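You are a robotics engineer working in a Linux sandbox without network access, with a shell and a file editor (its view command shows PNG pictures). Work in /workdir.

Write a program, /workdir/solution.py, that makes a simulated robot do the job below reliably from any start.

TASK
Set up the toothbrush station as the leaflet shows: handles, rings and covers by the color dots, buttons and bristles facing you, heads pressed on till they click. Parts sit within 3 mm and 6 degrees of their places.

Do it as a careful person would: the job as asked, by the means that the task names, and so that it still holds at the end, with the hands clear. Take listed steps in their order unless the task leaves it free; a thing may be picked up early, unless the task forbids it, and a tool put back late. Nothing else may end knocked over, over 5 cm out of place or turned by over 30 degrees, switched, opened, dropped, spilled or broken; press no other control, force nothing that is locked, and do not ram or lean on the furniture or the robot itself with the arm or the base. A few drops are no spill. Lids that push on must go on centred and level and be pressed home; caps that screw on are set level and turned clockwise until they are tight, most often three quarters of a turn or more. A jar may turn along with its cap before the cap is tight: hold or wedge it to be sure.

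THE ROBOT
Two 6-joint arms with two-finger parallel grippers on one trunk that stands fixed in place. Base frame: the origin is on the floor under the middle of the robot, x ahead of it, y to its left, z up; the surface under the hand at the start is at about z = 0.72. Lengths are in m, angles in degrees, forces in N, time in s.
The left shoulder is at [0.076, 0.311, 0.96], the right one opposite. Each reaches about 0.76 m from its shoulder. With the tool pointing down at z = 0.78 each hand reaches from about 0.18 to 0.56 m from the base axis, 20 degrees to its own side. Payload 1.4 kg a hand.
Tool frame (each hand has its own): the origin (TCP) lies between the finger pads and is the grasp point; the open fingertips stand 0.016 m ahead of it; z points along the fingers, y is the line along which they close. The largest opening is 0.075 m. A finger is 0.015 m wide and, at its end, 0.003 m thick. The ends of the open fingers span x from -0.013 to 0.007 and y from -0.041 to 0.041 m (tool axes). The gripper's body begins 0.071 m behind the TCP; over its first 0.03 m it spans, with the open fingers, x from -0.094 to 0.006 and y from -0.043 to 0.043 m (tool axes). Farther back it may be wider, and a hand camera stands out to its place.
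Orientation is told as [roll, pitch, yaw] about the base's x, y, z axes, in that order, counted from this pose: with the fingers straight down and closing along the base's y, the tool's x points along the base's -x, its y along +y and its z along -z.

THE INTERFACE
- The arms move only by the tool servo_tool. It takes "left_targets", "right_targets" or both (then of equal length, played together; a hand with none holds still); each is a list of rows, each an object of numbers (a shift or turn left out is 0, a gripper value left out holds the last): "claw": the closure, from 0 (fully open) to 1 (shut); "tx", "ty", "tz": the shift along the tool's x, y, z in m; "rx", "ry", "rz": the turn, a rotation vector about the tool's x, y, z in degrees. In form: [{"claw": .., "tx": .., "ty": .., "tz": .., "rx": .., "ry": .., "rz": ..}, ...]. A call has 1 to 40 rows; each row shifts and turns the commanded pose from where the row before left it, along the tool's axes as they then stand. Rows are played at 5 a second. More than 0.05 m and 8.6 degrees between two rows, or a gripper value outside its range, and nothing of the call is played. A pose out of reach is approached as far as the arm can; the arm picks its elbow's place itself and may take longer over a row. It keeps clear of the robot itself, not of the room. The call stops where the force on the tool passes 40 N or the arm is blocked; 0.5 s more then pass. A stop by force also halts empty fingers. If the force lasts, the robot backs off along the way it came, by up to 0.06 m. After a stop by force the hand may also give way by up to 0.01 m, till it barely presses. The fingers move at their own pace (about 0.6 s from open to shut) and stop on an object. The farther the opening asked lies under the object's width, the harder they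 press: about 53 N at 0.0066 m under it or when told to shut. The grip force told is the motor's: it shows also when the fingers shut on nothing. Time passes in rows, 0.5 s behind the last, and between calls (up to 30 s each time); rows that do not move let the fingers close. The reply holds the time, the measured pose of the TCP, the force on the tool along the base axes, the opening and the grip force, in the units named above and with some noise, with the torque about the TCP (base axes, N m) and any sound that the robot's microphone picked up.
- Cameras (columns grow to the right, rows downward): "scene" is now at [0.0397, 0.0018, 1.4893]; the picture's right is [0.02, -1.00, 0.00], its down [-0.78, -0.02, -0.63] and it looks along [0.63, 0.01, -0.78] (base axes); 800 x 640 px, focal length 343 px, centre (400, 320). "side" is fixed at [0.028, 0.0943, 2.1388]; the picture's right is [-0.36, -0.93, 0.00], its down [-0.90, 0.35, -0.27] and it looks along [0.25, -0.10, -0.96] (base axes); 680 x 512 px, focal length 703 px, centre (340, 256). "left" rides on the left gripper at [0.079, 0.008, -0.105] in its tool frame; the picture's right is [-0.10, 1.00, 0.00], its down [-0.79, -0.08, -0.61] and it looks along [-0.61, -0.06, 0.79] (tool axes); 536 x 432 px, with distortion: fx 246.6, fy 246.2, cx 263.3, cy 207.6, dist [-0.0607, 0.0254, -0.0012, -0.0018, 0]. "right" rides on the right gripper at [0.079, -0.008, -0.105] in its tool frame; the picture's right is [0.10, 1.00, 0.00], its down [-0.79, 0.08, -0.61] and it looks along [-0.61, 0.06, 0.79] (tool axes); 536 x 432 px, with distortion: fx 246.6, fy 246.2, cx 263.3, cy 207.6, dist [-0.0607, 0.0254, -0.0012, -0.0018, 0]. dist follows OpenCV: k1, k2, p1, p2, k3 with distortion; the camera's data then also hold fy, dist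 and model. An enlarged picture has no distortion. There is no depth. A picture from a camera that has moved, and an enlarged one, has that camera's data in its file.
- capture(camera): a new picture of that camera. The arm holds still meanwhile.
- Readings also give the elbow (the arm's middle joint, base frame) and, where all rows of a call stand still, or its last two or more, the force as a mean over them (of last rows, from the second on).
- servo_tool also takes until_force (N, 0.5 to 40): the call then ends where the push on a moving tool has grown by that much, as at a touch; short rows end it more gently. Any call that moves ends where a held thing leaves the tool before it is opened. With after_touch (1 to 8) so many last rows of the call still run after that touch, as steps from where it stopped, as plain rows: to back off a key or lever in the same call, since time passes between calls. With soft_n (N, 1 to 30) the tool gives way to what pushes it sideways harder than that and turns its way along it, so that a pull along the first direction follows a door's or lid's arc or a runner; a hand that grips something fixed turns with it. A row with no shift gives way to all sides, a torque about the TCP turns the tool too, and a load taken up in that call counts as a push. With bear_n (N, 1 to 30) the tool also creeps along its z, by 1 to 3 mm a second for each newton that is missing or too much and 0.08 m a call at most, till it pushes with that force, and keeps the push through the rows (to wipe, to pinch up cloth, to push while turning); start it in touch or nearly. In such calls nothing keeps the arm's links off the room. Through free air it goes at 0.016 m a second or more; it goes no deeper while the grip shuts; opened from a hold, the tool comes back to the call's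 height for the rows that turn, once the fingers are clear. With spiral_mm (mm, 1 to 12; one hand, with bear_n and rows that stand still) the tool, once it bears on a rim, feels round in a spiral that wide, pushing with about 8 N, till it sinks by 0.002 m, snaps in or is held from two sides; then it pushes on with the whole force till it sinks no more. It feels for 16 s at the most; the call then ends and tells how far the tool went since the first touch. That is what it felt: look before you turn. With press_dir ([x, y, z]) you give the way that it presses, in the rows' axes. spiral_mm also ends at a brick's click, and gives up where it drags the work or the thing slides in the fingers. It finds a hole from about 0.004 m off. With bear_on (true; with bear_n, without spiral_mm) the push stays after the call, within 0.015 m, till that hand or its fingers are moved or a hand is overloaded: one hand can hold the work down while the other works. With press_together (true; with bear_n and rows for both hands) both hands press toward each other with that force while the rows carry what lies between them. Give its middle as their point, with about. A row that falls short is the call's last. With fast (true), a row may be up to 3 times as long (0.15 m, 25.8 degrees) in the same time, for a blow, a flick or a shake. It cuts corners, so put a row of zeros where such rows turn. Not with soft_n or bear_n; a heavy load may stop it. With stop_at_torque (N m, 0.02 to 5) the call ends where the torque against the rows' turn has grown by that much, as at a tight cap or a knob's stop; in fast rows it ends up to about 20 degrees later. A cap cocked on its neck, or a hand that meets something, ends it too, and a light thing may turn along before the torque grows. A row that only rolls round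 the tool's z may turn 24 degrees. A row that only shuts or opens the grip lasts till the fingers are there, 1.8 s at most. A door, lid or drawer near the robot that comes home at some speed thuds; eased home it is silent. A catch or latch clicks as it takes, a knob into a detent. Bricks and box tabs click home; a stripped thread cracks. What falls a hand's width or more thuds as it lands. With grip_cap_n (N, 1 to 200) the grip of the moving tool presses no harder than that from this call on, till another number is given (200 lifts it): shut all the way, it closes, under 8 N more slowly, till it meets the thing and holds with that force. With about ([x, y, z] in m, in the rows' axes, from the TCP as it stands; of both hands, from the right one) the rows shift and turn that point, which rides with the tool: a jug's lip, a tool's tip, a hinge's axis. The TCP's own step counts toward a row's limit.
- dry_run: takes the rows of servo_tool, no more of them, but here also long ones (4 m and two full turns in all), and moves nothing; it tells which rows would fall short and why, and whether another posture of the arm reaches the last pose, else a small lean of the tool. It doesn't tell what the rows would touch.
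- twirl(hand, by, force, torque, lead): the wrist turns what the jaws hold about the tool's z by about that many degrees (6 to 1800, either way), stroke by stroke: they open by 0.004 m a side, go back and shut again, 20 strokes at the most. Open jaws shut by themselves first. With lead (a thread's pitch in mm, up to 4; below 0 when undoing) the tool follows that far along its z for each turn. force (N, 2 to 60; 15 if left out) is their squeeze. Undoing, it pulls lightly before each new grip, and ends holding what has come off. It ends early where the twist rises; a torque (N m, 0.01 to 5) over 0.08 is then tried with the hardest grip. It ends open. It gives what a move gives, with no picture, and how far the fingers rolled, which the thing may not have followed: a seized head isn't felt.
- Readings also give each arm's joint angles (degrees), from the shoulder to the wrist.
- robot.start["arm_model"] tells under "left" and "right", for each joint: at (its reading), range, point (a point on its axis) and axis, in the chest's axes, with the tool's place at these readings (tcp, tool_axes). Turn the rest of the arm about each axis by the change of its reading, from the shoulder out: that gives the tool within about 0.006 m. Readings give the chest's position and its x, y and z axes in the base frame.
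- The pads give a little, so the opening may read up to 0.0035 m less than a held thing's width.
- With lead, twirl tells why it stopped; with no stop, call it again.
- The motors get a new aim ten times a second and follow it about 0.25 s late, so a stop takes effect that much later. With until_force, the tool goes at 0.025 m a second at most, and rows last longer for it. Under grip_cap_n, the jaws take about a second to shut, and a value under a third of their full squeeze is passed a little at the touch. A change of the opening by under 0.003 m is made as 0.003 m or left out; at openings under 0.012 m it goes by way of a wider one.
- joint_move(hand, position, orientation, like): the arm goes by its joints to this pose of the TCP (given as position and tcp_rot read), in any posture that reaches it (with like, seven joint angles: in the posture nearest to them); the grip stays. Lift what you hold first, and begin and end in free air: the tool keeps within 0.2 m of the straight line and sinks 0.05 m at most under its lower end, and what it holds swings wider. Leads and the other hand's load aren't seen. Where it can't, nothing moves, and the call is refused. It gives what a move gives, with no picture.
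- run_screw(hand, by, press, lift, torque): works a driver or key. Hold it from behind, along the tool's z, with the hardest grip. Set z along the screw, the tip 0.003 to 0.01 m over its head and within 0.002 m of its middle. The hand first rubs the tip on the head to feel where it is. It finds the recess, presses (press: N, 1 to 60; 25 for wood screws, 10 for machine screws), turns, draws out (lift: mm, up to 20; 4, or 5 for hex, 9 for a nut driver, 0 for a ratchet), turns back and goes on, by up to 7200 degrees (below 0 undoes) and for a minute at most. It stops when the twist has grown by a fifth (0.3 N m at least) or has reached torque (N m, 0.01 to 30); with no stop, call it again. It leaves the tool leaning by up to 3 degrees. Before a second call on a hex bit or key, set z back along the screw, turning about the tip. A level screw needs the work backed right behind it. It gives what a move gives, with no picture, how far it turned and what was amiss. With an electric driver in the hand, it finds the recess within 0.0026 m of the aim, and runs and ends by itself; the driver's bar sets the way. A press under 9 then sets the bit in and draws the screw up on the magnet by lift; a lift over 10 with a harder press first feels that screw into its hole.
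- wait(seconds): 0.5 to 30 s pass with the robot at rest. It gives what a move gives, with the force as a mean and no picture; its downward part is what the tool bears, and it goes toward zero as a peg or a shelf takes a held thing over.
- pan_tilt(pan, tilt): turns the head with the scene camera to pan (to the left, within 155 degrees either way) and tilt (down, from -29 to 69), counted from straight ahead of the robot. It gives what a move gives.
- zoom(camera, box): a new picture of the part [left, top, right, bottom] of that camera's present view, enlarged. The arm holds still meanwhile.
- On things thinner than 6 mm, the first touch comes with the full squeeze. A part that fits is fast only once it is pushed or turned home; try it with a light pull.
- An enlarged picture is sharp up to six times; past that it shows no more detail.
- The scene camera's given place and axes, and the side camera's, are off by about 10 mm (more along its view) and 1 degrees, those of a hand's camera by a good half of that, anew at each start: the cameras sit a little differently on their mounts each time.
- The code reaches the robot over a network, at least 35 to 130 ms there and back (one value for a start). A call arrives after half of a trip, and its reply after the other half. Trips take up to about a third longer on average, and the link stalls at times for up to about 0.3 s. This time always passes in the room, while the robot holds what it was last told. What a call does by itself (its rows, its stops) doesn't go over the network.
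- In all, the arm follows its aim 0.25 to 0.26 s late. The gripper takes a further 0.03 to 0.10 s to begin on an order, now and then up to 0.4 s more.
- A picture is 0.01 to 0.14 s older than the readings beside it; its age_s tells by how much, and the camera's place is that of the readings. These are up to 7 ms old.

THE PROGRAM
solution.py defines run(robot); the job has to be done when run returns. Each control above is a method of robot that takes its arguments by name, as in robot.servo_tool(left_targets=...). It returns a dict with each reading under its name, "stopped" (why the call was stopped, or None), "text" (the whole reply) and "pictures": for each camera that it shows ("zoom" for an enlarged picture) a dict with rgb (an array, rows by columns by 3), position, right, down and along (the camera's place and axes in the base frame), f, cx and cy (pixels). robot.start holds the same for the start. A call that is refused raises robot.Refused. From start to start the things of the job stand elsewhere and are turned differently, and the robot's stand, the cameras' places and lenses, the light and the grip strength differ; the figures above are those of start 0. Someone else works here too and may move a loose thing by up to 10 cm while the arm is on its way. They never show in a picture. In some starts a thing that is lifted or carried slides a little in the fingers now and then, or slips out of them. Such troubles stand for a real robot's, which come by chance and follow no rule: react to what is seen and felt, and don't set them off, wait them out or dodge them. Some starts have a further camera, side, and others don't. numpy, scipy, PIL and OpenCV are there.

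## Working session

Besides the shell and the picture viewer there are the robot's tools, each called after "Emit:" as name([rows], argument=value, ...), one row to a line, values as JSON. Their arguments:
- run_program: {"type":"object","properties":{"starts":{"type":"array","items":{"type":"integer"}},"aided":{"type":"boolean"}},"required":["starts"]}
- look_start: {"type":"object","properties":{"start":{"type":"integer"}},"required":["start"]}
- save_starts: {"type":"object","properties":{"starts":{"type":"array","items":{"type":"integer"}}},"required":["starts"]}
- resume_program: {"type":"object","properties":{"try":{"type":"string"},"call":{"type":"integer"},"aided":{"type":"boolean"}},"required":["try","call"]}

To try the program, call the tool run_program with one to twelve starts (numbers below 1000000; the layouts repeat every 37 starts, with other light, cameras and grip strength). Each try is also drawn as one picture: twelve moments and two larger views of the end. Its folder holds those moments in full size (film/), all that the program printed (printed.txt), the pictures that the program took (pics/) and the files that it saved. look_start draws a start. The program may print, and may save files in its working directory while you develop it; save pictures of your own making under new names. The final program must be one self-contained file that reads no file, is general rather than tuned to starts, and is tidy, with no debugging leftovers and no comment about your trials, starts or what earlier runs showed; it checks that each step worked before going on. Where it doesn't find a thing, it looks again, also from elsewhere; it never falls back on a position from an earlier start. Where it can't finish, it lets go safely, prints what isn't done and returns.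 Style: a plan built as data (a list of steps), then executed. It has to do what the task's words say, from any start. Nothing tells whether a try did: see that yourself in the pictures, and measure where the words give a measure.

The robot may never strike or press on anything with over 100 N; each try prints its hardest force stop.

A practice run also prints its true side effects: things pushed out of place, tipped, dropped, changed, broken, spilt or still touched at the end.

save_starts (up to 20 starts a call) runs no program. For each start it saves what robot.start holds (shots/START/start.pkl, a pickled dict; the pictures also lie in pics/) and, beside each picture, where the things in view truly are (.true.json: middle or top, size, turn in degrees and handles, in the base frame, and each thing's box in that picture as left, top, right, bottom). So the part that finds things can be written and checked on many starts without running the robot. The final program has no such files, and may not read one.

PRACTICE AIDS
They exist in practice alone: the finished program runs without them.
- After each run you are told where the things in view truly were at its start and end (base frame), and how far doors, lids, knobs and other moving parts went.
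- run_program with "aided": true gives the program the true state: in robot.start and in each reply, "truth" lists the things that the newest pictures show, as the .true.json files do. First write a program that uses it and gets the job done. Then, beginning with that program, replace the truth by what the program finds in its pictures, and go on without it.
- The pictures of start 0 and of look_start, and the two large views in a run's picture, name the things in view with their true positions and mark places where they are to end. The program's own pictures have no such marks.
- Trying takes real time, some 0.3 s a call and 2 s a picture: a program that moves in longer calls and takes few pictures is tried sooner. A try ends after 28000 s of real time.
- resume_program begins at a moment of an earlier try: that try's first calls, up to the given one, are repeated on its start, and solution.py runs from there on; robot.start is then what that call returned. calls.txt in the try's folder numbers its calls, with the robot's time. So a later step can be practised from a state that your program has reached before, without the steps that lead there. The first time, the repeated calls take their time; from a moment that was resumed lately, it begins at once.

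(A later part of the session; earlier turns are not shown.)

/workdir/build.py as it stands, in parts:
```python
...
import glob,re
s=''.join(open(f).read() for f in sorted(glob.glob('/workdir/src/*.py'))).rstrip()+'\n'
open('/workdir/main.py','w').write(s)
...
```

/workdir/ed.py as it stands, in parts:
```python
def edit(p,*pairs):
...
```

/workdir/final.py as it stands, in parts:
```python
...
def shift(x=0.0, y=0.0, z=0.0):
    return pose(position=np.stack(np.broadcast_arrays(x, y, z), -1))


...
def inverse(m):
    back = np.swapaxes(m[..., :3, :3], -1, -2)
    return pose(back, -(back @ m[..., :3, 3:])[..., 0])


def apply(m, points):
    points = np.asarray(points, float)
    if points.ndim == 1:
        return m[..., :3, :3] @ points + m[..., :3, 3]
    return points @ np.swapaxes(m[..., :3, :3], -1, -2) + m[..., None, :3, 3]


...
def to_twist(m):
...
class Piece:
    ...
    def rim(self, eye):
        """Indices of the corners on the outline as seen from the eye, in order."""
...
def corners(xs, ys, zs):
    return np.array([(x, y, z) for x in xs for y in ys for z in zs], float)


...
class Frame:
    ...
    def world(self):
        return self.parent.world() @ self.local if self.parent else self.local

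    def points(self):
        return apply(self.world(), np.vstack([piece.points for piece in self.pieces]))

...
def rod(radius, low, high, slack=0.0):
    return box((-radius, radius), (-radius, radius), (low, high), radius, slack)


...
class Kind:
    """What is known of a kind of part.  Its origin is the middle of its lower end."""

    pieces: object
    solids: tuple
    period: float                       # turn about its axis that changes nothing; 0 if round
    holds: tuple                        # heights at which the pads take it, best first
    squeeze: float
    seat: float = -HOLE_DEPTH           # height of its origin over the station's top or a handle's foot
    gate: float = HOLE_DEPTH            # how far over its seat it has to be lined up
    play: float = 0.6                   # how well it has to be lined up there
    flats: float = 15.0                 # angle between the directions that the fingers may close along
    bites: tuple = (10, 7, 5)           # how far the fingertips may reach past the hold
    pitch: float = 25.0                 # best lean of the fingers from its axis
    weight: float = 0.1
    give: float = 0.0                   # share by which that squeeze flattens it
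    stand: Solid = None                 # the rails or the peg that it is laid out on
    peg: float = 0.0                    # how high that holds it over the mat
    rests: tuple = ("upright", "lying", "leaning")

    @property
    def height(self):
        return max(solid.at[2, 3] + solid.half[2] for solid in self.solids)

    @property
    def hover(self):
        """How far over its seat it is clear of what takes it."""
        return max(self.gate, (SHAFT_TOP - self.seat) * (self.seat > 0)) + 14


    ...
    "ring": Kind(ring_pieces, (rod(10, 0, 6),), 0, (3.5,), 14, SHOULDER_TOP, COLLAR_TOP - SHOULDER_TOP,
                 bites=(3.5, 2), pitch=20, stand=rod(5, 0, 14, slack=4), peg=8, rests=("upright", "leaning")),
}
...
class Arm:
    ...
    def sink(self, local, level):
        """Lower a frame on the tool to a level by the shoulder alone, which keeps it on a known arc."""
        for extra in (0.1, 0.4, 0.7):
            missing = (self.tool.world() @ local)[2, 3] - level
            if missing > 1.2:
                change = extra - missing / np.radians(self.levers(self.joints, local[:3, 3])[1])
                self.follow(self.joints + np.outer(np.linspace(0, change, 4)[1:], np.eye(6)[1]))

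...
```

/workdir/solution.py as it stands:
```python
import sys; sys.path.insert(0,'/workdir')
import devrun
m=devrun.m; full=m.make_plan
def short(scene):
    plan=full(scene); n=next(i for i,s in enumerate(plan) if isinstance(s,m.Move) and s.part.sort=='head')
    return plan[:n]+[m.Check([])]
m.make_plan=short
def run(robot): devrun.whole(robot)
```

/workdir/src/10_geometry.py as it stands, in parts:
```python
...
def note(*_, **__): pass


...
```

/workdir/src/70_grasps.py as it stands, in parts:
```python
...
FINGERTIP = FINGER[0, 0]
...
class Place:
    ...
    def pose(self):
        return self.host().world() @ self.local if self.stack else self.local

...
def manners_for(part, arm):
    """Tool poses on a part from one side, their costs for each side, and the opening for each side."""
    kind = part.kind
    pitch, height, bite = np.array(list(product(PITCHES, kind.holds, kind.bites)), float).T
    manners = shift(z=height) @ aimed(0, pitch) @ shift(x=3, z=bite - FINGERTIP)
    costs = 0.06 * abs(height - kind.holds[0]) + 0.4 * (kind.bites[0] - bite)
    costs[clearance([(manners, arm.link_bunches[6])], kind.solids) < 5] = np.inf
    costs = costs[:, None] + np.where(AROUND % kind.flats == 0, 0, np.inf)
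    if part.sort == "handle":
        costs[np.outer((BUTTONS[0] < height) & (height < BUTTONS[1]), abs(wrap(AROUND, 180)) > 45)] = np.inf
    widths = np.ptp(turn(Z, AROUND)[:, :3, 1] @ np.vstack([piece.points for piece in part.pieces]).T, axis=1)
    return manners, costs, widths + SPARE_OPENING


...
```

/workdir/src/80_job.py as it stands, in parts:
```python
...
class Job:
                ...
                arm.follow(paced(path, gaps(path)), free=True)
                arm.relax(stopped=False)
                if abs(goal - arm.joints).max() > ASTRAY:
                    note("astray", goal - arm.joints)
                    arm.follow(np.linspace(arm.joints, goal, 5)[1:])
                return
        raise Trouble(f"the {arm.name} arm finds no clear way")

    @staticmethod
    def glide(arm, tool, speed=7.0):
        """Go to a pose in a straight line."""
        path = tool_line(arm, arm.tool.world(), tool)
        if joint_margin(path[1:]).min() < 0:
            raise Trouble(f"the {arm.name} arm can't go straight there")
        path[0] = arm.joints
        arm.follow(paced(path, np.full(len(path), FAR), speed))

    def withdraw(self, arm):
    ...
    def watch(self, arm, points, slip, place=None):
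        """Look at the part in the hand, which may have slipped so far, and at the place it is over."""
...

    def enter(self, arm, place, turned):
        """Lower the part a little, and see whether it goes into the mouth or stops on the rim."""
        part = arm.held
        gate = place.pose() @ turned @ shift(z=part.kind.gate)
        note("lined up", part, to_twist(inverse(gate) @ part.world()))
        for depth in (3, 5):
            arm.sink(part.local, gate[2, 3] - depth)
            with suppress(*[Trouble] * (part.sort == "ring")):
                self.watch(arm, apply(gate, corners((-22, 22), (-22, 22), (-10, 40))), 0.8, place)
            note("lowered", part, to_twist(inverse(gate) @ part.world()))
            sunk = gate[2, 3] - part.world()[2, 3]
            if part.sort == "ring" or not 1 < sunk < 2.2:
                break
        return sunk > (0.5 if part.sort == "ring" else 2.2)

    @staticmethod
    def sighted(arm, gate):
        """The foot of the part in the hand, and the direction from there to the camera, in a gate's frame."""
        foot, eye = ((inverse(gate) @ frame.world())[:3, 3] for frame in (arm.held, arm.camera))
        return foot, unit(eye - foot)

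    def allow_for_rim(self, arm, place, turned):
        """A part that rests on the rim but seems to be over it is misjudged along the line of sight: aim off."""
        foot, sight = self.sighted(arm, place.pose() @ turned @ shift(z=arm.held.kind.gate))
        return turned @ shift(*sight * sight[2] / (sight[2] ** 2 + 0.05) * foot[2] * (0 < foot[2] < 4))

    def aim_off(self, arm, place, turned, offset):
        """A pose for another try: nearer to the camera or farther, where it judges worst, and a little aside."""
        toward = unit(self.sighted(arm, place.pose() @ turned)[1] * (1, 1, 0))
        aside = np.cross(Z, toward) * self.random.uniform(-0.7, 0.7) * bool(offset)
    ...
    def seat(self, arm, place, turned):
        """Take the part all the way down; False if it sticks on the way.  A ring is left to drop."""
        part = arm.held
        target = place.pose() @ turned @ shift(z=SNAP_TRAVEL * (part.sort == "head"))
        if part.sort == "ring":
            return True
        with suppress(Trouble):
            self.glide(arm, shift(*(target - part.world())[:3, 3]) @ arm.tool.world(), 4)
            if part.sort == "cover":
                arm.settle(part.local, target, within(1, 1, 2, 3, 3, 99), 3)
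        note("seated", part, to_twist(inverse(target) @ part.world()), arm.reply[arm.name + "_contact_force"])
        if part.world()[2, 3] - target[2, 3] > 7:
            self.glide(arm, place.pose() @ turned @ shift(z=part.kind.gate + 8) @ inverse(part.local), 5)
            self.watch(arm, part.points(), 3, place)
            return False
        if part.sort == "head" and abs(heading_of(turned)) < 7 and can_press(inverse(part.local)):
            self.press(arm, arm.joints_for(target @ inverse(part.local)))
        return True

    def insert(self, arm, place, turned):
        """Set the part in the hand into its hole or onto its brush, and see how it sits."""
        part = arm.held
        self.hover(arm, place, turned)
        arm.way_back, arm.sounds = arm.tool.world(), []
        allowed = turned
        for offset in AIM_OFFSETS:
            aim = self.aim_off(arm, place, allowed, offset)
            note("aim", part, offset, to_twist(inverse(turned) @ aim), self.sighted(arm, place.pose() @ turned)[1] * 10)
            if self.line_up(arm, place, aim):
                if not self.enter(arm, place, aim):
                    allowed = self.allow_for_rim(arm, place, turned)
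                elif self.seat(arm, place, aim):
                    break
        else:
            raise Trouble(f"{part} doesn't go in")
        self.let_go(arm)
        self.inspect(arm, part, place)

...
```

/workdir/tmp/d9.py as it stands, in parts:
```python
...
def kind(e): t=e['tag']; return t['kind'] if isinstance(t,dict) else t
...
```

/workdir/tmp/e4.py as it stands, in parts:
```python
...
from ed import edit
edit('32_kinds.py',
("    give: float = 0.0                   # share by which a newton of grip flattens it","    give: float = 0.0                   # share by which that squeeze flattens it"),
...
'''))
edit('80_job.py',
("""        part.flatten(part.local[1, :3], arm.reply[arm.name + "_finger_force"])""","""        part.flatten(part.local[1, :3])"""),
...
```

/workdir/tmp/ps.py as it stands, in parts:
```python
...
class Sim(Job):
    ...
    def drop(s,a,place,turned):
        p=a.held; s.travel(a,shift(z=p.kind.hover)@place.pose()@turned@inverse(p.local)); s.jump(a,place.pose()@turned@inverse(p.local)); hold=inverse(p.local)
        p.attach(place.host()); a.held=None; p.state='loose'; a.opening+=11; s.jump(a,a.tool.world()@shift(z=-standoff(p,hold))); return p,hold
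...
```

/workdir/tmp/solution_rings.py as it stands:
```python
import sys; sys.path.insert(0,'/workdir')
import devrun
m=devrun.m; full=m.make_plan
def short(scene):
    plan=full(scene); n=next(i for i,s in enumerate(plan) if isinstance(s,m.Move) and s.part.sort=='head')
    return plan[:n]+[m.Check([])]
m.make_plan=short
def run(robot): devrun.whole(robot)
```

```bash
cd /workdir && cat > tmp/e1.py <<'EOF'
import sys; sys.path.insert(0,'/workdir')
from ed import edit
edit('32_kinds.py',
 ("    pitch: float = 25.0 ", "    across: float = -3.0                # where the hold lies across the pads, along the tool's x\n    pitch: float = 25.0 "),
 ("""bites=(3.5, 2), pitch=20, stand=rod(5, 0, 14, slack=4), peg=8, rests=("upright", "leaning")),""",
  """bites=(3.5, 2), across=0.5, pitch=20, stand=rod(5, 0, 14, slack=4), peg=8,
                 rests=("upright", "leaning")),"""))
edit('70_grasps.py',("shift(x=3, z=bite - FINGERTIP)","shift(x=-kind.across, z=bite - FINGERTIP)"))
edit('80_job.py',
 (("    def enter(self","    @staticmethod\n    def sighted"),'''    def enter(self, arm, place, turned):
        """Lower the part a little, and see whether it goes into the mouth or stops on the rim."""
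        part = arm.held
        gate = place.pose() @ turned @ shift(z=part.kind.gate)
        note("lined up", part, to_twist(inverse(gate) @ part.world()))
        for depth in (3, 5):
            arm.sink(part.local, gate[2, 3] - depth)
            self.watch(arm, apply(gate, corners((-22, 22), (-22, 22), (-10, 40))), 0.8, place)
            note("lowered", part, to_twist(inverse(gate) @ part.world()))
            sunk = gate[2, 3] - part.world()[2, 3]
            if not 1 < sunk < 2.2:
                break
        return sunk > 2.2 and self.seat(arm, place, turned)

    def thread(self, arm, place, turned):
        """Lower a ring as far as the fingertips have room, and see whether it can drop over the collar."""
        ring, shoulder = arm.held, place.pose()[2, 3]
        gate = place.pose() @ turned @ shift(z=ring.kind.gate)
        note("lined up", ring, to_twist(inverse(gate) @ ring.world()))

        def room():
            return min(finger.points()[:, 2].min() for finger in arm.fingers) - shoulder
        arm.sink(ring.local, max(gate[2, 3] - 3, ring.world()[2, 3] - room() - 0.5))
        with suppress(Trouble):
            self.watch(arm, apply(gate, corners((-22, 22), (-22, 22), (-10, 40))), 0.8, place)
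        note("lowered", ring, to_twist(inverse(gate) @ ring.world()), room())
        return gate[2, 3] - ring.world()[2, 3] > 0.5 or room() < 0.7

'''),
 ('''        """Take the part all the way down; False if it sticks on the way.  A ring is left to drop."""''','''        """Take the part all the way down; False if it sticks on the way."""'''),
 ('''        if part.sort == "ring":
            return True
''',''),
 ('''        allowed = turned
''','''        allowed, lower = turned, self.thread if part.sort == "ring" else self.enter
'''),
 ('''                if not self.enter(arm, place, aim):
                    allowed = self.allow_for_rim(arm, place, turned)
                elif self.seat(arm, place, aim):
                    break
''','''                if lower(arm, place, aim):
                    break
                allowed = self.allow_for_rim(arm, place, turned)
'''))
EOF
python tmp/e1.py && python build.py && awk 'length>120' final.py; sed -n '/def insert/,/self.inspect/p' final.py; cat src/60_scene.py | sed -n '/def look/,/def /p' | head -70
```

```text
    def insert(self, arm, place, turned):
        """Set the part in the hand into its hole or onto its brush, and see how it sits."""
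        part = arm.held
        self.hover(arm, place, turned)
        arm.way_back, arm.sounds = arm.tool.world(), []
        allowed, lower = turned, self.thread if part.sort == "ring" else self.enter
        for offset in AIM_OFFSETS:
            aim = self.aim_off(arm, place, allowed, offset)
            if self.line_up(arm, place, aim):
                if lower(arm, place, aim):
                    break
                allowed = self.allow_for_rim(arm, place, turned)
        else:
            raise Trouble(f"{part} doesn't go in")
        self.let_go(arm)
        self.inspect(arm, part, place)
    def look(self, arm, parts, points, reach, overhead=False, marks=()):
        """Correct where the hand and the parts are by new pictures.

        Returns the share of the first part's outline that they bear out; 0 if they don't match.
        """
        views = [self.picture(camera, points) for camera in [arm.name] + ["scene"] * overhead]
        free, targets, bodies = [arm.tool, *parts], [self.station, *parts, *marks], self.bodies()
        before = [(frame.local, frame.covariance) for frame in free]
        note("looking", self, arm, views, parts, marks, reach)
        outcomes = [(0.0, before)]
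        for widening in (1, 3):
            for frame, (local, covariance) in zip(free, before):
                frame.local, frame.covariance = local, covariance * widening ** 2
            shares = fit(views, targets, free, bodies, reach * widening)
            note("look", views, targets, bodies, shares, free, before)
            (share, length), (station_share, station_length) = shares[parts[0]], shares[self.station]
            station_agrees = station_share > 0.42 or station_length < 60
            if share > max(0.38, outcomes[-1][0] + 0.1) and length > 15 and station_agrees:
                outcomes.append((share, [(frame.local, frame.covariance) for frame in free]))
            if outcomes[-1][0] > WELL_SHOWN:
                break
        share, after = outcomes[-1]
        for frame, (local, covariance) in zip(free, after):
            frame.local, frame.covariance = local, covariance
        if share:
            arm.learn()
        return share

    def reconsider(self, arm, part, keep):
```

```bash
cd /workdir && cat tmp/solution_rings.py > solution.py && cat >> solution.py <<'EOF'
import numpy as np
_aim,_thread=m.Job.aim_off,m.Job.thread
done=set()
def aim(self,arm,place,turned,offset):
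    p=arm.held
    if p.sort=='ring' and p.colour in('green','pink') and p.colour not in done:
        a=np.random.uniform(0,6.28); r=2.2 if p.colour=='green' else 3.0
        return turned@m.shift(r*np.cos(a),r*np.sin(a))
    return _aim(self,arm,place,turned,offset)
def thread(self,arm,place,turned):
    p=arm.held; ok=_thread(self,arm,place,turned)
    if p.colour in('green','pink') and p.colour not in done:
        done.add(p.colour); m.note('FORCED',p,ok); return True
    return ok
m.Job.aim_off,m.Job.thread=aim,thread
EOF
```

```text
(no output)
```

Emit:
run_program(starts=[28,65,102,139,14,51], aided=true)

```text
start 28: the program ran to its end; ended at 806 s after 698 calls; force stops 0; side effects: none; picture: runs/031_start28/film.png
truly, at the start (base frame, m): blue toothbrush handle middle [0.45, -0.344, 0.745], turned -90.0 degrees; blue name ring middle [0.629, 0.11, 0.743], turned -90.0 degrees; blue bristle cover middle [0.651, -0.44, 0.747], turned 89.0 degrees; green toothbrush handle middle [0.451, 0.271, 0.745], turned -90.0 degrees; green name ring middle [0.629, -0.302, 0.743], turned -90.0 degrees; green bristle cover middle [0.575, 0.229, 0.747], turned 20.0 degrees; pink toothbrush handle middle [0.451, 0.206, 0.745], turned -90.0 degrees; pink name ring middle [0.629, -0.25, 0.743], turned -90.0 degrees; pink bristle cover middle [0.544, 0.351, 0.733], turned 11.0 degrees; yellow toothbrush handle middle [0.45, -0.411, 0.745], turned -90.0 degrees; yellow name ring middle [0.629, 0.162, 0.743], turned -90.0 degrees; yellow bristle cover middle [0.567, -0.365, 0.747], turned -90.0 degrees; small toothpaste tube middle [0.467, 0.097, 0.781], turned 149.0 degrees; purple floss case middle [0.577, 0.047, 0.757], turned 46.0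 degrees; red sand timer middle [0.429, -0.251, 0.767], turned -116.0 degrees; teal rinse cup middle [0.6, -0.117, 0.756], turned -94.0 degrees
truly, at the end (base frame, m): blue toothbrush handle middle [0.487, 0.023, 0.813], turned -90.0 degrees; blue name ring middle [0.488, 0.023, 0.865], turned -98.0 degrees; blue bristle cover middle [0.651, -0.44, 0.747], turned 89.0 degrees; green toothbrush handle middle [0.487, -0.039, 0.813], turned -88.0 degrees; green name ring middle [0.488, -0.04, 0.865], turned -66.0 degrees; green bristle cover middle [0.575, 0.229, 0.747], turned 20.0 degrees; pink toothbrush handle middle [0.487, -0.101, 0.813], turned -91.0 degrees; pink name ring middle [0.488, -0.101, 0.865], turned -102.0 degrees; pink bristle cover middle [0.544, 0.351, 0.733], turned 11.0 degrees; yellow toothbrush handle middle [0.487, -0.164, 0.813], turned -90.0 degrees; yellow name ring middle [0.487, -0.163, 0.865], turned -53.0 degrees; yellow bristle cover middle [0.515, -0.286, 0.747], turned -93.0 degrees; small toothpaste tube middle [0.467, 0.097, 0.781], turned 149.0 degrees; purple floss case middle [0.577, 0.047, 0.757], turned 46.0 degrees; red sand timer middle [0.429, -0.251, 0.767], turned -116.0 degrees; teal rinse cup middle [0.6, -0.117, 0.756], turned -94.0 degrees
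Not in place: the tube, the cup, the floss, the timer, the blue cover, the green cover, the pink cover, the yellow cover, the green head, the blue head, the pink head, the yellow head.

start 65: the program ran to its end; ended at 725 s after 583 calls; force stops 0; side effects: none; picture: runs/031_start65/film.png
truly, at the start (base frame, m): blue toothbrush handle middle [0.45, -0.344, 0.745], turned -90.0 degrees; blue name ring middle [0.629, 0.11, 0.743], turned -90.0 degrees; blue bristle cover middle [0.651, -0.44, 0.747], turned 89.0 degrees; green toothbrush handle middle [0.451, 0.271, 0.745], turned -90.0 degrees; green name ring middle [0.629, -0.302, 0.743], turned -90.0 degrees; green bristle cover middle [0.575, 0.229, 0.747], turned 20.0 degrees; pink toothbrush handle middle [0.451, 0.206, 0.745], turned -90.0 degrees; pink name ring middle [0.629, -0.25, 0.743], turned -90.0 degrees; pink bristle cover middle [0.544, 0.351, 0.733], turned 11.0 degrees; yellow toothbrush handle middle [0.45, -0.411, 0.745], turned -90.0 degrees; yellow name ring middle [0.629, 0.162, 0.743], turned -90.0 degrees; yellow bristle cover middle [0.567, -0.365, 0.747], turned -90.0 degrees; small toothpaste tube middle [0.467, 0.097, 0.781], turned 149.0 degrees; purple floss case middle [0.577, 0.047, 0.757], turned 46.0 degrees; red sand timer middle [0.429, -0.251, 0.767], turned -116.0 degrees; teal rinse cup middle [0.6, -0.117, 0.756], turned -94.0 degrees
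truly, at the end (base frame, m): blue toothbrush handle middle [0.487, 0.023, 0.813], turned -88.0 degrees; blue name ring middle [0.487, 0.023, 0.865], turned -102.0 degrees; blue bristle cover middle [0.651, -0.44, 0.747], turned 89.0 degrees; green toothbrush handle middle [0.487, -0.039, 0.813], turned -90.0 degrees; green name ring middle [0.487, -0.039, 0.865], turned -57.0 degrees; green bristle cover middle [0.575, 0.229, 0.747], turned 20.0 degrees; pink toothbrush handle middle [0.487, -0.101, 0.813], turned -87.0 degrees; pink name ring middle [0.487, -0.101, 0.865], turned -99.0 degrees; pink bristle cover middle [0.544, 0.351, 0.733], turned 11.0 degrees; yellow toothbrush handle middle [0.487, -0.163, 0.813], turned -90.0 degrees; yellow name ring middle [0.487, -0.163, 0.865], turned -53.0 degrees; yellow bristle cover middle [0.567, -0.365, 0.747], turned -90.0 degrees; small toothpaste tube middle [0.467, 0.097, 0.781], turned 149.0 degrees; purple floss case middle [0.577, 0.047, 0.757], turned 46.0 degrees; red sand timer middle [0.429, -0.251, 0.767], turned -116.0 degrees; teal rinse cup middle [0.6, -0.117, 0.756], turned -94.0 degrees
Not in place: the tube, the cup, the floss, the timer, the blue cover, the green cover, the pink cover, the yellow cover, the blue head, the pink head, the green head, the yellow head.

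start 102: the program ran to its end; ended at 2530 s after 1905 calls; force stops 0; side effects: none; picture: runs/031_start102/film.png
truly, at the start (base frame, m): blue toothbrush handle middle [0.45, -0.344, 0.745], turned -90.0 degrees; blue name ring middle [0.629, 0.11, 0.743], turned -90.0 degrees; blue bristle cover middle [0.651, -0.44, 0.747], turned 89.0 degrees; green toothbrush handle middle [0.451, 0.271, 0.745], turned -90.0 degrees; green name ring middle [0.629, -0.302, 0.743], turned -90.0 degrees; green bristle cover middle [0.575, 0.229, 0.747], turned 20.0 degrees; pink toothbrush handle middle [0.451, 0.206, 0.745], turned -90.0 degrees; pink name ring middle [0.629, -0.25, 0.743], turned -90.0 degrees; pink bristle cover middle [0.544, 0.351, 0.733], turned 11.0 degrees; yellow toothbrush handle middle [0.45, -0.411, 0.745], turned -90.0 degrees; yellow name ring middle [0.629, 0.162, 0.743], turned -90.0 degrees; yellow bristle cover middle [0.567, -0.365, 0.747], turned -90.0 degrees; small toothpaste tube middle [0.467, 0.097, 0.781], turned 149.0 degrees; purple floss case middle [0.577, 0.047, 0.757], turned 46.0 degrees; red sand timer middle [0.429, -0.251, 0.767], turned -116.0 degrees; teal rinse cup middle [0.6, -0.117, 0.756], turned -94.0 degrees
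truly, at the end (base frame, m): blue toothbrush handle middle [0.505, 0.028, 0.813], turned -92.0 degrees; blue name ring middle [0.394, 0.46, 0.723], turned -129.0 degrees; blue bristle cover middle [0.652, -0.441, 0.747], turned 87.0 degrees; green toothbrush handle middle [0.544, 0.464, 0.794], turned -76.0 degrees; green name ring middle [0.635, -0.302, 0.743], turned -92.0 degrees; green bristle cover middle [0.6, 0.231, 0.747], turned 17.0 degrees; pink toothbrush handle middle [0.5, -0.096, 0.813], turned -92.0 degrees; pink name ring middle [0.451, -0.527, 0.723], turned 136.0 degrees; pink bristle cover middle [0.543, 0.352, 0.732], turned 12.0 degrees; yellow toothbrush handle middle [0.381, -0.608, 0.794], turned -167.0 degrees; yellow name ring middle [0.652, 0.162, 0.743], turned -92.0 degrees; yellow bristle cover middle [0.571, -0.363, 0.747], turned -92.0 degrees; small toothpaste tube middle [0.487, 0.103, 0.781], turned 147.0 degrees; purple floss case middle [0.595, 0.049, 0.757], turned 44.0 degrees; red sand timer middle [0.437, -0.244, 0.767], turned -118.0 degrees; teal rinse cup middle [0.612, -0.116, 0.756], turned -96.0 degrees
Not in place: the green handle, the yellow handle, the tube, the cup, the floss, the timer, the blue cover, the green cover, the pink cover, the yellow cover, the yellow head, the green head, the pink head, the blue head, the blue ring, the green ring, the pink ring, the yellow ring.

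start 139: the program ran to its end; ended at 1230 s after 988 calls; force stops 0; side effects: none; picture: runs/031_start139/film.png
truly, at the start (base frame, m): blue toothbrush handle middle [0.45, -0.344, 0.745], turned -90.0 degrees; blue name ring middle [0.629, 0.11, 0.743], turned -90.0 degrees; blue bristle cover middle [0.651, -0.44, 0.747], turned 89.0 degrees; green toothbrush handle middle [0.451, 0.271, 0.745], turned -90.0 degrees; green name ring middle [0.629, -0.302, 0.743], turned -90.0 degrees; green bristle cover middle [0.575, 0.229, 0.747], turned 20.0 degrees; pink toothbrush handle middle [0.451, 0.206, 0.745], turned -90.0 degrees; pink name ring middle [0.629, -0.25, 0.743], turned -90.0 degrees; pink bristle cover middle [0.544, 0.351, 0.733], turned 11.0 degrees; yellow toothbrush handle middle [0.45, -0.411, 0.745], turned -90.0 degrees; yellow name ring middle [0.629, 0.162, 0.743], turned -90.0 degrees; yellow bristle cover middle [0.567, -0.365, 0.747], turned -90.0 degrees; small toothpaste tube middle [0.467, 0.097, 0.781], turned 149.0 degrees; purple floss case middle [0.577, 0.047, 0.757], turned 46.0 degrees; red sand timer middle [0.429, -0.251, 0.767], turned -116.0 degrees; teal rinse cup middle [0.6, -0.117, 0.756], turned -94.0 degrees
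truly, at the end (base frame, m): blue toothbrush handle middle [0.487, 0.023, 0.813], turned -91.0 degrees; blue name ring middle [0.486, 0.023, 0.865], turned -99.0 degrees; blue bristle cover middle [0.651, -0.44, 0.747], turned 89.0 degrees; green toothbrush handle middle [0.487, -0.039, 0.813], turned -92.0 degrees; green name ring middle [0.486, -0.039, 0.865], turned -98.0 degrees; green bristle cover middle [0.575, 0.229, 0.747], turned 20.0 degrees; pink toothbrush handle middle [0.491, -0.137, 0.835], turned -107.0 degrees; pink name ring middle [0.491, -0.136, 0.887], turned -104.0 degrees; pink bristle cover middle [0.544, 0.351, 0.733], turned 11.0 degrees; yellow toothbrush handle middle [0.487, -0.163, 0.813], turned -92.0 degrees; yellow name ring middle [0.487, -0.163, 0.865], turned -52.0 degrees; yellow bristle cover middle [0.567, -0.365, 0.747], turned -90.0 degrees; small toothpaste tube middle [0.467, 0.097, 0.781], turned 149.0 degrees; purple floss case middle [0.577, 0.047, 0.757], turned 46.0 degrees; red sand timer middle [0.429, -0.251, 0.767], turned -116.0 degrees; teal rinse cup middle [0.376, -0.601, 0.744], turned 161.0 degrees
Not in place: the tube, the cup, the floss, the timer, the blue cover, the green cover, the pink cover, the yellow cover, the blue head, the pink head, the yellow head, the green head, the pink ring.

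start 14: the program ran to its end; ended at 509 s after 405 calls; force stops 0; side effects: none; picture: runs/031_start14/film.png
truly, at the start (base frame, m): blue toothbrush handle middle [0.4, -0.144, 0.745], turned -90.0 degrees; blue name ring middle [0.579, 0.31, 0.743], turned -90.0 degrees; blue bristle cover middle [0.605, -0.248, 0.747], turned 145.0 degrees; green toothbrush handle middle [0.401, 0.471, 0.745], turned -90.0 degrees; green name ring middle [0.579, -0.102, 0.743], turned -90.0 degrees; green bristle cover middle [0.517, 0.425, 0.747], turned -90.0 degrees; pink toothbrush handle middle [0.401, 0.406, 0.745], turned -90.0 degrees; pink name ring middle [0.579, -0.05, 0.743], turned -90.0 degrees; pink bristle cover middle [0.572, 0.49, 0.747], turned -139.0 degrees; yellow toothbrush handle middle [0.4, -0.211, 0.745], turned -90.0 degrees; yellow name ring middle [0.579, 0.362, 0.743], turned -90.0 degrees; yellow bristle cover middle [0.517, -0.165, 0.747], turned -90.0 degrees; small toothpaste tube middle [0.423, 0.311, 0.781], turned 180.0 degrees; purple floss case middle [0.536, -0.014, 0.757], turned 152.0 degrees; red sand timer middle [0.603, 0.249, 0.767], turned 83.0 degrees; teal rinse cup middle [0.671, -0.124, 0.744], turned 23.0 degrees
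truly, at the end (base frame, m): blue toothbrush handle middle [0.437, 0.223, 0.813], turned -89.0 degrees; blue name ring middle [0.437, 0.223, 0.865], turned -88.0 degrees; blue bristle cover middle [0.605, -0.248, 0.747], turned 145.0 degrees; green toothbrush handle middle [0.437, 0.161, 0.813], turned -90.0 degrees; green name ring middle [0.437, 0.161, 0.865], turned -130.0 degrees; green bristle cover middle [0.517, 0.425, 0.747], turned -90.0 degrees; pink toothbrush handle middle [0.437, 0.099, 0.813], turned -89.0 degrees; pink name ring middle [0.438, 0.098, 0.865], turned -142.0 degrees; pink bristle cover middle [0.572, 0.49, 0.747], turned -139.0 degrees; yellow toothbrush handle middle [0.437, 0.036, 0.813], turned -90.0 degrees; yellow name ring middle [0.436, 0.036, 0.865], turned -117.0 degrees; yellow bristle cover middle [0.517, -0.165, 0.747], turned -90.0 degrees; small toothpaste tube middle [0.423, 0.311, 0.781], turned 180.0 degrees; purple floss case middle [0.536, -0.014, 0.757], turned 152.0 degrees; red sand timer middle [0.603, 0.249, 0.767], turned 83.0 degrees; teal rinse cup middle [0.671, -0.124, 0.744], turned 23.0 degrees
Not in place: the tube, the cup, the floss, the timer, the blue cover, the green cover, the pink cover, the yellow cover, the yellow head, the pink head, the green head, the blue head.

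start 51: the program ran to its end; ended at 502 s after 406 calls; force stops 0; side effects: none; picture: runs/031_start51/film.png
truly, at the start (base frame, m): blue toothbrush handle middle [0.4, -0.144, 0.745], turned -90.0 degrees; blue name ring middle [0.579, 0.31, 0.743], turned -90.0 degrees; blue bristle cover middle [0.605, -0.248, 0.747], turned 145.0 degrees; green toothbrush handle middle [0.401, 0.471, 0.745], turned -90.0 degrees; green name ring middle [0.579, -0.102, 0.743], turned -90.0 degrees; green bristle cover middle [0.517, 0.425, 0.747], turned -90.0 degrees; pink toothbrush handle middle [0.401, 0.406, 0.745], turned -90.0 degrees; pink name ring middle [0.579, -0.05, 0.743], turned -90.0 degrees; pink bristle cover middle [0.572, 0.49, 0.747], turned -139.0 degrees; yellow toothbrush handle middle [0.4, -0.211, 0.745], turned -90.0 degrees; yellow name ring middle [0.579, 0.362, 0.743], turned -90.0 degrees; yellow bristle cover middle [0.517, -0.165, 0.747], turned -90.0 degrees; small toothpaste tube middle [0.423, 0.311, 0.781], turned 180.0 degrees; purple floss case middle [0.536, -0.014, 0.757], turned 152.0 degrees; red sand timer middle [0.603, 0.249, 0.767], turned 83.0 degrees; teal rinse cup middle [0.671, -0.124, 0.744], turned 23.0 degrees
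truly, at the end (base frame, m): blue toothbrush handle middle [0.437, 0.223, 0.813], turned -91.0 degrees; blue name ring middle [0.437, 0.223, 0.865], turned -83.0 degrees; blue bristle cover middle [0.605, -0.248, 0.747], turned 145.0 degrees; green toothbrush handle middle [0.437, 0.161, 0.813], turned -90.0 degrees; green name ring middle [0.437, 0.161, 0.865], turned -128.0 degrees; green bristle cover middle [0.517, 0.425, 0.747], turned -90.0 degrees; pink toothbrush handle middle [0.437, 0.099, 0.813], turned -90.0 degrees; pink name ring middle [0.437, 0.099, 0.865], turned -139.0 degrees; pink bristle cover middle [0.572, 0.49, 0.747], turned -139.0 degrees; yellow toothbrush handle middle [0.437, 0.036, 0.813], turned -90.0 degrees; yellow name ring middle [0.437, 0.037, 0.865], turned -109.0 degrees; yellow bristle cover middle [0.517, -0.165, 0.747], turned -90.0 degrees; small toothpaste tube middle [0.423, 0.311, 0.781], turned 180.0 degrees; purple floss case middle [0.536, -0.014, 0.757], turned 152.0 degrees; red sand timer middle [0.603, 0.249, 0.767], turned 83.0 degrees; teal rinse cup middle [0.671, -0.124, 0.744], turned 23.0 degrees
Not in place: the tube, the cup, the floss, the timer, the blue cover, the green cover, the pink cover, the yellow cover, the yellow head, the pink head, the blue head, the green head.
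```

```bash
cd /workdir && grep -E "GRASP|TROUBLE|EVENT|SURVEY|put |placed|FORCED|REFUSED" runs/031_start102/log.txt | cut -c1-210 | head -60
```

```text
  47    69s GRASP green handle left cost 24.9 pitch 80 side -0 z 75 open 40  cpu 20
  54    80s SURVEY green handle at [ -4. 347. -18.] tilt 88
  63    95s put green handle 3.2 home [30.0 31.0 -22.0] 0.0
  67   103s TROUBLE the green handle doesn't show in the hand 
  68   104s put green handle 3.2 home [30.0 31.0 -22.0] 0.0
  72   107s TROUBLE the green handle doesn't show in the hand 
  73   108s put green handle 16.9 upright [-75.0 540.0 -42.0] -30.0
  91   137s SURVEY pink handle gone from [ -6. 276. -17.] at [ 18. 283. -17.] tilt 90; tube gone from [ 10. 167.  20.] at [ 30. 173.  20.] tilt 0; floss gone from [120. 117.  -5.] at [138. 119.  -5.] tilt 0; gr
  91   137s GRASP green handle left cost 2.4 pitch 50 side 15 z 69 open 40  cpu 32
  95   149s SURVEY green head gone from [103. 180.   3.] at [123. 182.   3.] tilt 0
 105   166s put green handle 1.1 home [30.0 31.0 -22.0] 0.0
 119   185s TROUBLE the green handle doesn't show in the hand 
 121   188s put green handle 1.0 home [30.0 31.0 -22.0] 0.0
 131   196s TROUBLE the green handle doesn't show in the hand 
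 133   199s put green handle 20.0 upright [0.0 540.0 -42.0] 15.0
 150   226s GRASP yellow handle right cost 13.4 pitch 75 side -15 z 68 open 40  cpu 39
 165   250s put yellow handle 4.0 home [30.0 -93.0 -22.0] 0.0
 169   259s TROUBLE the yellow handle doesn't show in the hand 
 170   260s put yellow handle 4.1 home [30.0 -93.0 -22.0] 0.0
 174   263s TROUBLE the yellow handle doesn't show in the hand 
 175   264s put yellow handle 15.9 upright [-75.0 -540.0 -42.0] 0.0
 191   290s GRASP yellow handle right cost 1.4 pitch 50 side -15 z 69 open 40  cpu 44
 203   309s put yellow handle 0.7 home [30.0 -93.0 -22.0] 0.0
 207   315s TROUBLE the yellow handle doesn't show in the hand 
 208   317s put yellow handle 0.7 home [30.0 -93.0 -22.0] 0.0
 212   319s TROUBLE the yellow handle doesn't show in the hand 
 213   321s put yellow handle 20.0 upright [-75.0 -540.0 -42.0] -30.0
 229   346s GRASP pink handle left cost 36.4 pitch 90 side -0 z 65 open 40  cpu 50
 236   360s TROUBLE the pink handle has moved 
 238   360s GRASP pink handle left cost 33.6 pitch 80 side -0 z 43 open 40  cpu 52
 251   376s put pink handle 23.2 upright [-75.0 540.0 -42.0] -30.0
 268   404s GRASP pink handle left cost 2.1 pitch 50 side -0 z 69 open 40  cpu 54
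 282   425s put pink handle 0.9 home [30.0 -31.0 -22.0] 0.0
 320   467s placed pink handle [-0.2 -0.1 0.0 -0.2 0.4 -0.8]
 322   467s GRASP blue handle right cost 24.1 pitch 70 side -0 z 45 open 40  cpu 58
 341   499s put blue handle 18.8 upright [-75.0 -462.0 -42.0] 0.0
 358   527s GRASP blue handle right cost 1.7 pitch 50 side -0 z 69 open 40  cpu 61
 371   548s put blue handle 0.8 home [30.0 93.0 -22.0] 0.0
 529   698s TROUBLE the blue handle doesn't go in 
 531   702s put blue handle 0.9 home [30.0 93.0 -22.0] 0.0
 574   742s placed blue handle [0.4 0.3 -0.3 0.0 0.6 0.5]
 576   742s SURVEY blue head gone from [125. 234.   3.] at [237. 207. -33.] tilt 90; yellow ring gone from [195. 232. -19.] UNSEEN
 580   750s SURVEY blue head gone from [237. 207. -33.] at [125. 234.   3.] tilt 0; yellow ring at [195. 232. -19.] tilt 0
 580   750s GRASP green handle left cost 2.0 pitch 60 side -0 z 68 open 40  cpu 73
 594   774s put green handle 1.5 home [30.0 31.0 -22.0] 0.0
 605   788s TROUBLE the green handle doesn't show in the hand 
 607   790s put green handle 1.5 home [30.0 31.0 -22.0] 0.0
 618   799s TROUBLE the green handle doesn't show in the hand 
 620   802s put green handle 24.7 upright [0.0 540.0 -42.0] 30.0
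 637   828s GRASP green handle left cost 2.0 pitch 60 side -0 z 68 open 40  cpu 78
 652   850s put green handle 1.6 home [30.0 31.0 -22.0] 0.0
 666   868s TROUBLE the green handle doesn't show in the hand 
 668   872s put green handle 1.5 home [30.0 31.0 -22.0] 0.0
 678   879s TROUBLE the green handle doesn't show in the hand 
 680   882s put green handle 29.4 upright [0.0 540.0 -42.0] 30.0
 697   910s GRASP yellow handle right cost 1.6 pitch 55 side 15 z 69 open 40  cpu 84
 712   936s put yellow handle 0.9 home [30.0 -93.0 -22.0] 0.0
 716   943s TROUBLE the yellow handle doesn't show in the hand 
 717   944s put yellow handle 0.9 home [30.0 -93.0 -22.0] 0.0
 721   947s TROUBLE the yellow handle doesn't show in the hand 
```

```bash
cd /workdir && for s in 28 65 139 14 51; do echo == $s; grep -E "lowered \w+ ring|FORCED|placed \w+ ring|TROUBLE|GRASP \w+ ring" runs/031_start$s/log.txt | cut -c1-130 | head -34; done
```

```text
== 28
 222   284s TROUBLE the pink handle has moved 
 319   406s GRASP green ring right cost 3.6 pitch 30 side -15 z 14 open 34  cpu 46
 354   446s lowered green ring [3.5 -0.4 -1.2 -1.5 -4.9 -0.7] 1.9
 354   446s FORCED green ring True
 360   451s placed green ring [-0.6 -0.3 -0.2 -0.0 -0.6 29.2]
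 362   451s GRASP yellow ring left cost 12.1 pitch 50 side -60 z 13 open 34  cpu 48
 512   628s lowered yellow ring [1.2 -2.4 0.9 -0.3 -0.3 0.4] 5.6
 522   636s lowered yellow ring [2.5 -5.2 0.7 -0.5 -0.3 0.1] 5.4
 575   678s lowered yellow ring [1.2 -2.3 -0.8 1.0 -0.5 -0.4] 3.9
 581   684s placed yellow ring [-0.2 -0.1 -1.2 -0.1 0.0 29.5]
 583   684s GRASP pink ring right cost 3.4 pitch 30 side -45 z 14 open 34  cpu 56
 640   743s lowered pink ring [1.7 -1.0 0.6 0.3 2.9 -1.7] 4.5
 640   743s FORCED pink ring False
 646   748s placed pink ring [-0.1 -0.2 -0.2 -0.2 -0.4 58.4]
 648   748s GRASP blue ring left cost 13.0 pitch 40 side -15 z 13 open 34  cpu 59
 685   794s lowered blue ring [2.9 -1.1 -3.1 0.0 -0.4 -0.7] 1.2
 691   799s placed blue ring [0.4 -0.0 -0.5 -0.2 -0.4 -15.9]
== 65
  56    82s TROUBLE the green handle has moved 
 315   443s GRASP green ring right cost 3.5 pitch 30 side -15 z 14 open 34  cpu 47
 346   479s lowered green ring [1.5 -0.3 0.4 0.0 -1.1 -0.6] 4.1
 346   479s FORCED green ring False
 352   484s placed green ring [-1.4 -0.7 0.1 0.1 -0.5 29.5]
 354   484s GRASP yellow ring left cost 13.1 pitch 50 side -60 z 13 open 34  cpu 49
 402   540s lowered yellow ring [0.2 -1.8 -0.1 -0.2 0.5 1.8] 6.3
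 422   557s lowered yellow ring [-0.1 -1.0 -0.1 0.4 0.1 0.7] 6.5
 438   571s lowered yellow ring [0.0 -2.2 -0.1 0.5 -0.1 0.3] 6.4
 451   581s lowered yellow ring [0.2 0.1 -6.2 1.6 -0.0 0.2] 1.2
 457   587s placed yellow ring [0.2 -0.2 -0.6 0.1 -0.3 30.2]
 459   587s GRASP pink ring right cost 3.5 pitch 30 side -45 z 14 open 34  cpu 53
 503   638s lowered pink ring [0.1 -0.9 0.3 1.6 -1.4 -1.9] 1.7
 503   638s FORCED pink ring False
 509   644s placed pink ring [-0.8 -0.2 0.3 0.6 0.1 57.9]
 511   644s GRASP blue ring left cost 12.5 pitch 40 side -15 z 13 open 34  cpu 56
 545   690s lowered blue ring [1.5 -0.5 -0.2 -1.0 -3.0 -0.1] 3.6
 557   702s lowered blue ring [2.3 -0.8 -0.3 -0.0 -0.1 -0.1] 3.6
 570   713s lowered blue ring [2.2 -0.6 -2.4 -0.2 -0.4 0.1] 1.5
 576   718s placed blue ring [0.4  0.1 -0.8 -0.0 -0.2 -15.3]
== 139
  58    87s TROUBLE the green handle has moved 
 186   270s TROUBLE the pink handle has moved 
 289   403s GRASP yellow ring left cost 9.1 pitch 50 side -60 z 13 open 34  cpu 45
 319   444s lowered yellow ring [0.5 -3.4 0.8 -2.0 -0.6 -0.8] 5.1
 329   454s lowered yellow ring [1.5 -3.1 0.7 -0.5 0.2 0.6] 5.2
 357   477s lowered yellow ring [1.9 -3.5 -0.6 0.3 1.2 -1.7] 4.2
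 363   483s placed yellow ring [0.3 0.1 1.8 -0.5 1.3 28.3]
 365   483s GRASP green ring right cost 3.5 pitch 30 side 15 z 14 open 34  cpu 48
 407   534s lowered green ring [0.5 -0.1 0.6 -0.1 -0.8 0.5] 3.8
 407   534s FORCED green ring False
 413   540s placed green ring [-1.2 -0.4 -0.2 0.7 -1.9 0.6]
 415   540s GRASP pink ring right cost 3.5 pitch 30 side 15 z 14 open 34  cpu 51
 457   585s lowered pink ring [0.2 -0.3 0.6 2.4 0.2 1.1] 3.8
 457   585s FORCED pink ring False
 463   591s placed pink ring [-7.3 -3.9 4.0 2.1 0.2 0.9]
 465   591s GRASP pink ring right cost 1.2 pitch 20 side 30 z 15 open 34  cpu 54
 544   678s lowered pink ring [-0.6 1.0 2.2 -0.1 2.3 5.5] 8.9
 671   788s lowered pink ring [-0.2 -0.1 -2.8 -1.0 0.6 1.1] 5.5
 677   793s placed pink ring [0.0 0.0 0.0 0.0 0.0 1.0]
 677   793s TROUBLE the pink ring doesn't show in its place 
 681   799s GRASP pink ring right cost 28.3 pitch 40 side 30 z 14 open 34 BLOCKED by the cup cpu 67
 711   844s GRASP pink ring right cost 19.4 pitch 30 side 30 z 16 open 34  cpu 69
 718   852s TROUBLE the pink ring isn't where it was 
 722   859s GRASP pink ring right cost 21.9 pitch 30 side 30 z 16 open 34  cpu 71
 729   867s TROUBLE the pink ring isn't where it was 
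 733   874s GRASP pink ring right cost 24.5 pitch 30 side 30 z 16 open 34  cpu 72
 740   882s TROUBLE the pink ring isn't where it was 
 742   882s GRASP blue ring left cost 12.4 pitch 40 side -15 z 13 open 34  cpu 74
 777   930s lowered blue ring [0.8 -0.6 -2.0 -0.8 -3.9 0.8] 1.5
 783   935s placed blue ring [0.0 -0.5 -0.7 -0.1  0.2 -14.1]
 787   941s GRASP pink ring right cost 26.9 pitch 30 side 30 z 16 open 34  cpu 77
 794   950s TROUBLE the pink ring isn't where it was 
 798   957s GRASP pink ring right cost 28.6 pitch 30 side -30 z 16 open 34  cpu 79
 805   966s TROUBLE the pink ring isn't where it was 
== 14
 230   317s GRASP green ring right cost 5.4 pitch 40 side 60 z 13 open 34  cpu 34
 264   358s lowered green ring [0.8 1.1 -0.2 4.3 -1.7 1.2] 4.5
 264   358s FORCED green ring False
 270   363s placed green ring [0.4  0.2 -0.1  0.2 -0.1 -28.7]
 272   363s GRASP yellow ring left cost 2.9 pitch 20 side -45 z 15 open 34  cpu 36
 312   409s lowered yellow ring [-0.2 0.3 -4.8 1.1 0.4 -0.5] 0.8
 318   414s placed yellow ring [0.2 -0.4 -0.9 0.2 0.2 -0.4]
 320   414s GRASP blue ring left cost 3.2 pitch 20 side -15 z 15 open 34  cpu 38
 348   445s lowered blue ring [-0.7 0.1 -3.9 0.4 0.8 -0.8] 1.3
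 354   450s placed blue ring [1.2 -0.6 -1.6 -0.2 0.1 -0.8]
 356   450s GRASP pink ring right cost 6.2 pitch 40 side 15 z 13 open 34  cpu 40
 392   496s lowered pink ring [0.5 0.4 -0.0 -0.1 -0.9 -1.0] 5.3
 392   496s FORCED pink ring False
 398   501s placed pink ring [0.5 -0.4 -0.5 0.1 -0.3 -1.1]
== 51
 233   314s GRASP green ring right cost 5.4 pitch 40 side -0 z 13 open 34  cpu 32
 272   357s lowered green ring [1.1 0.5 0.0 0.0 -1.0 -0.9] 5.1
 272   357s FORCED green ring False
 278   362s placed green ring [0.2 0.3 -0.6 0.1 -0.2 29.1]
 280   362s GRASP yellow ring left cost 2.9 pitch 20 side -15 z 15 open 34  cpu 34
 315   406s lowered yellow ring [0.1 -0.4 -4.4 -1.0 0.7 2.5] 1.3
 321   411s placed yellow ring [-0.0  0.2 -0.6  0.1  0.4 -27.2]
 323   411s GRASP blue ring left cost 3.3 pitch 20 side -15 z 15 open 34  cpu 37
 352   441s lowered blue ring [-1.3 0.2 -3.4 -0.0 0.6 0.2] 3.1
 358   446s placed blue ring [0.3 -0.2 -1.3 0.2 -0.0 0.2]
 360   446s GRASP pink ring right cost 6.2 pitch 40 side 75 z 13 open 34  cpu 39
 393   489s lowered pink ring [-0.5 2.4 -0.4 2.3 -0.9 0.7] 2.4
 393   489s FORCED pink ring False
 399   494s placed pink ring [0.4  0.0 -0.3  0.2  0.0 -59.5]
```

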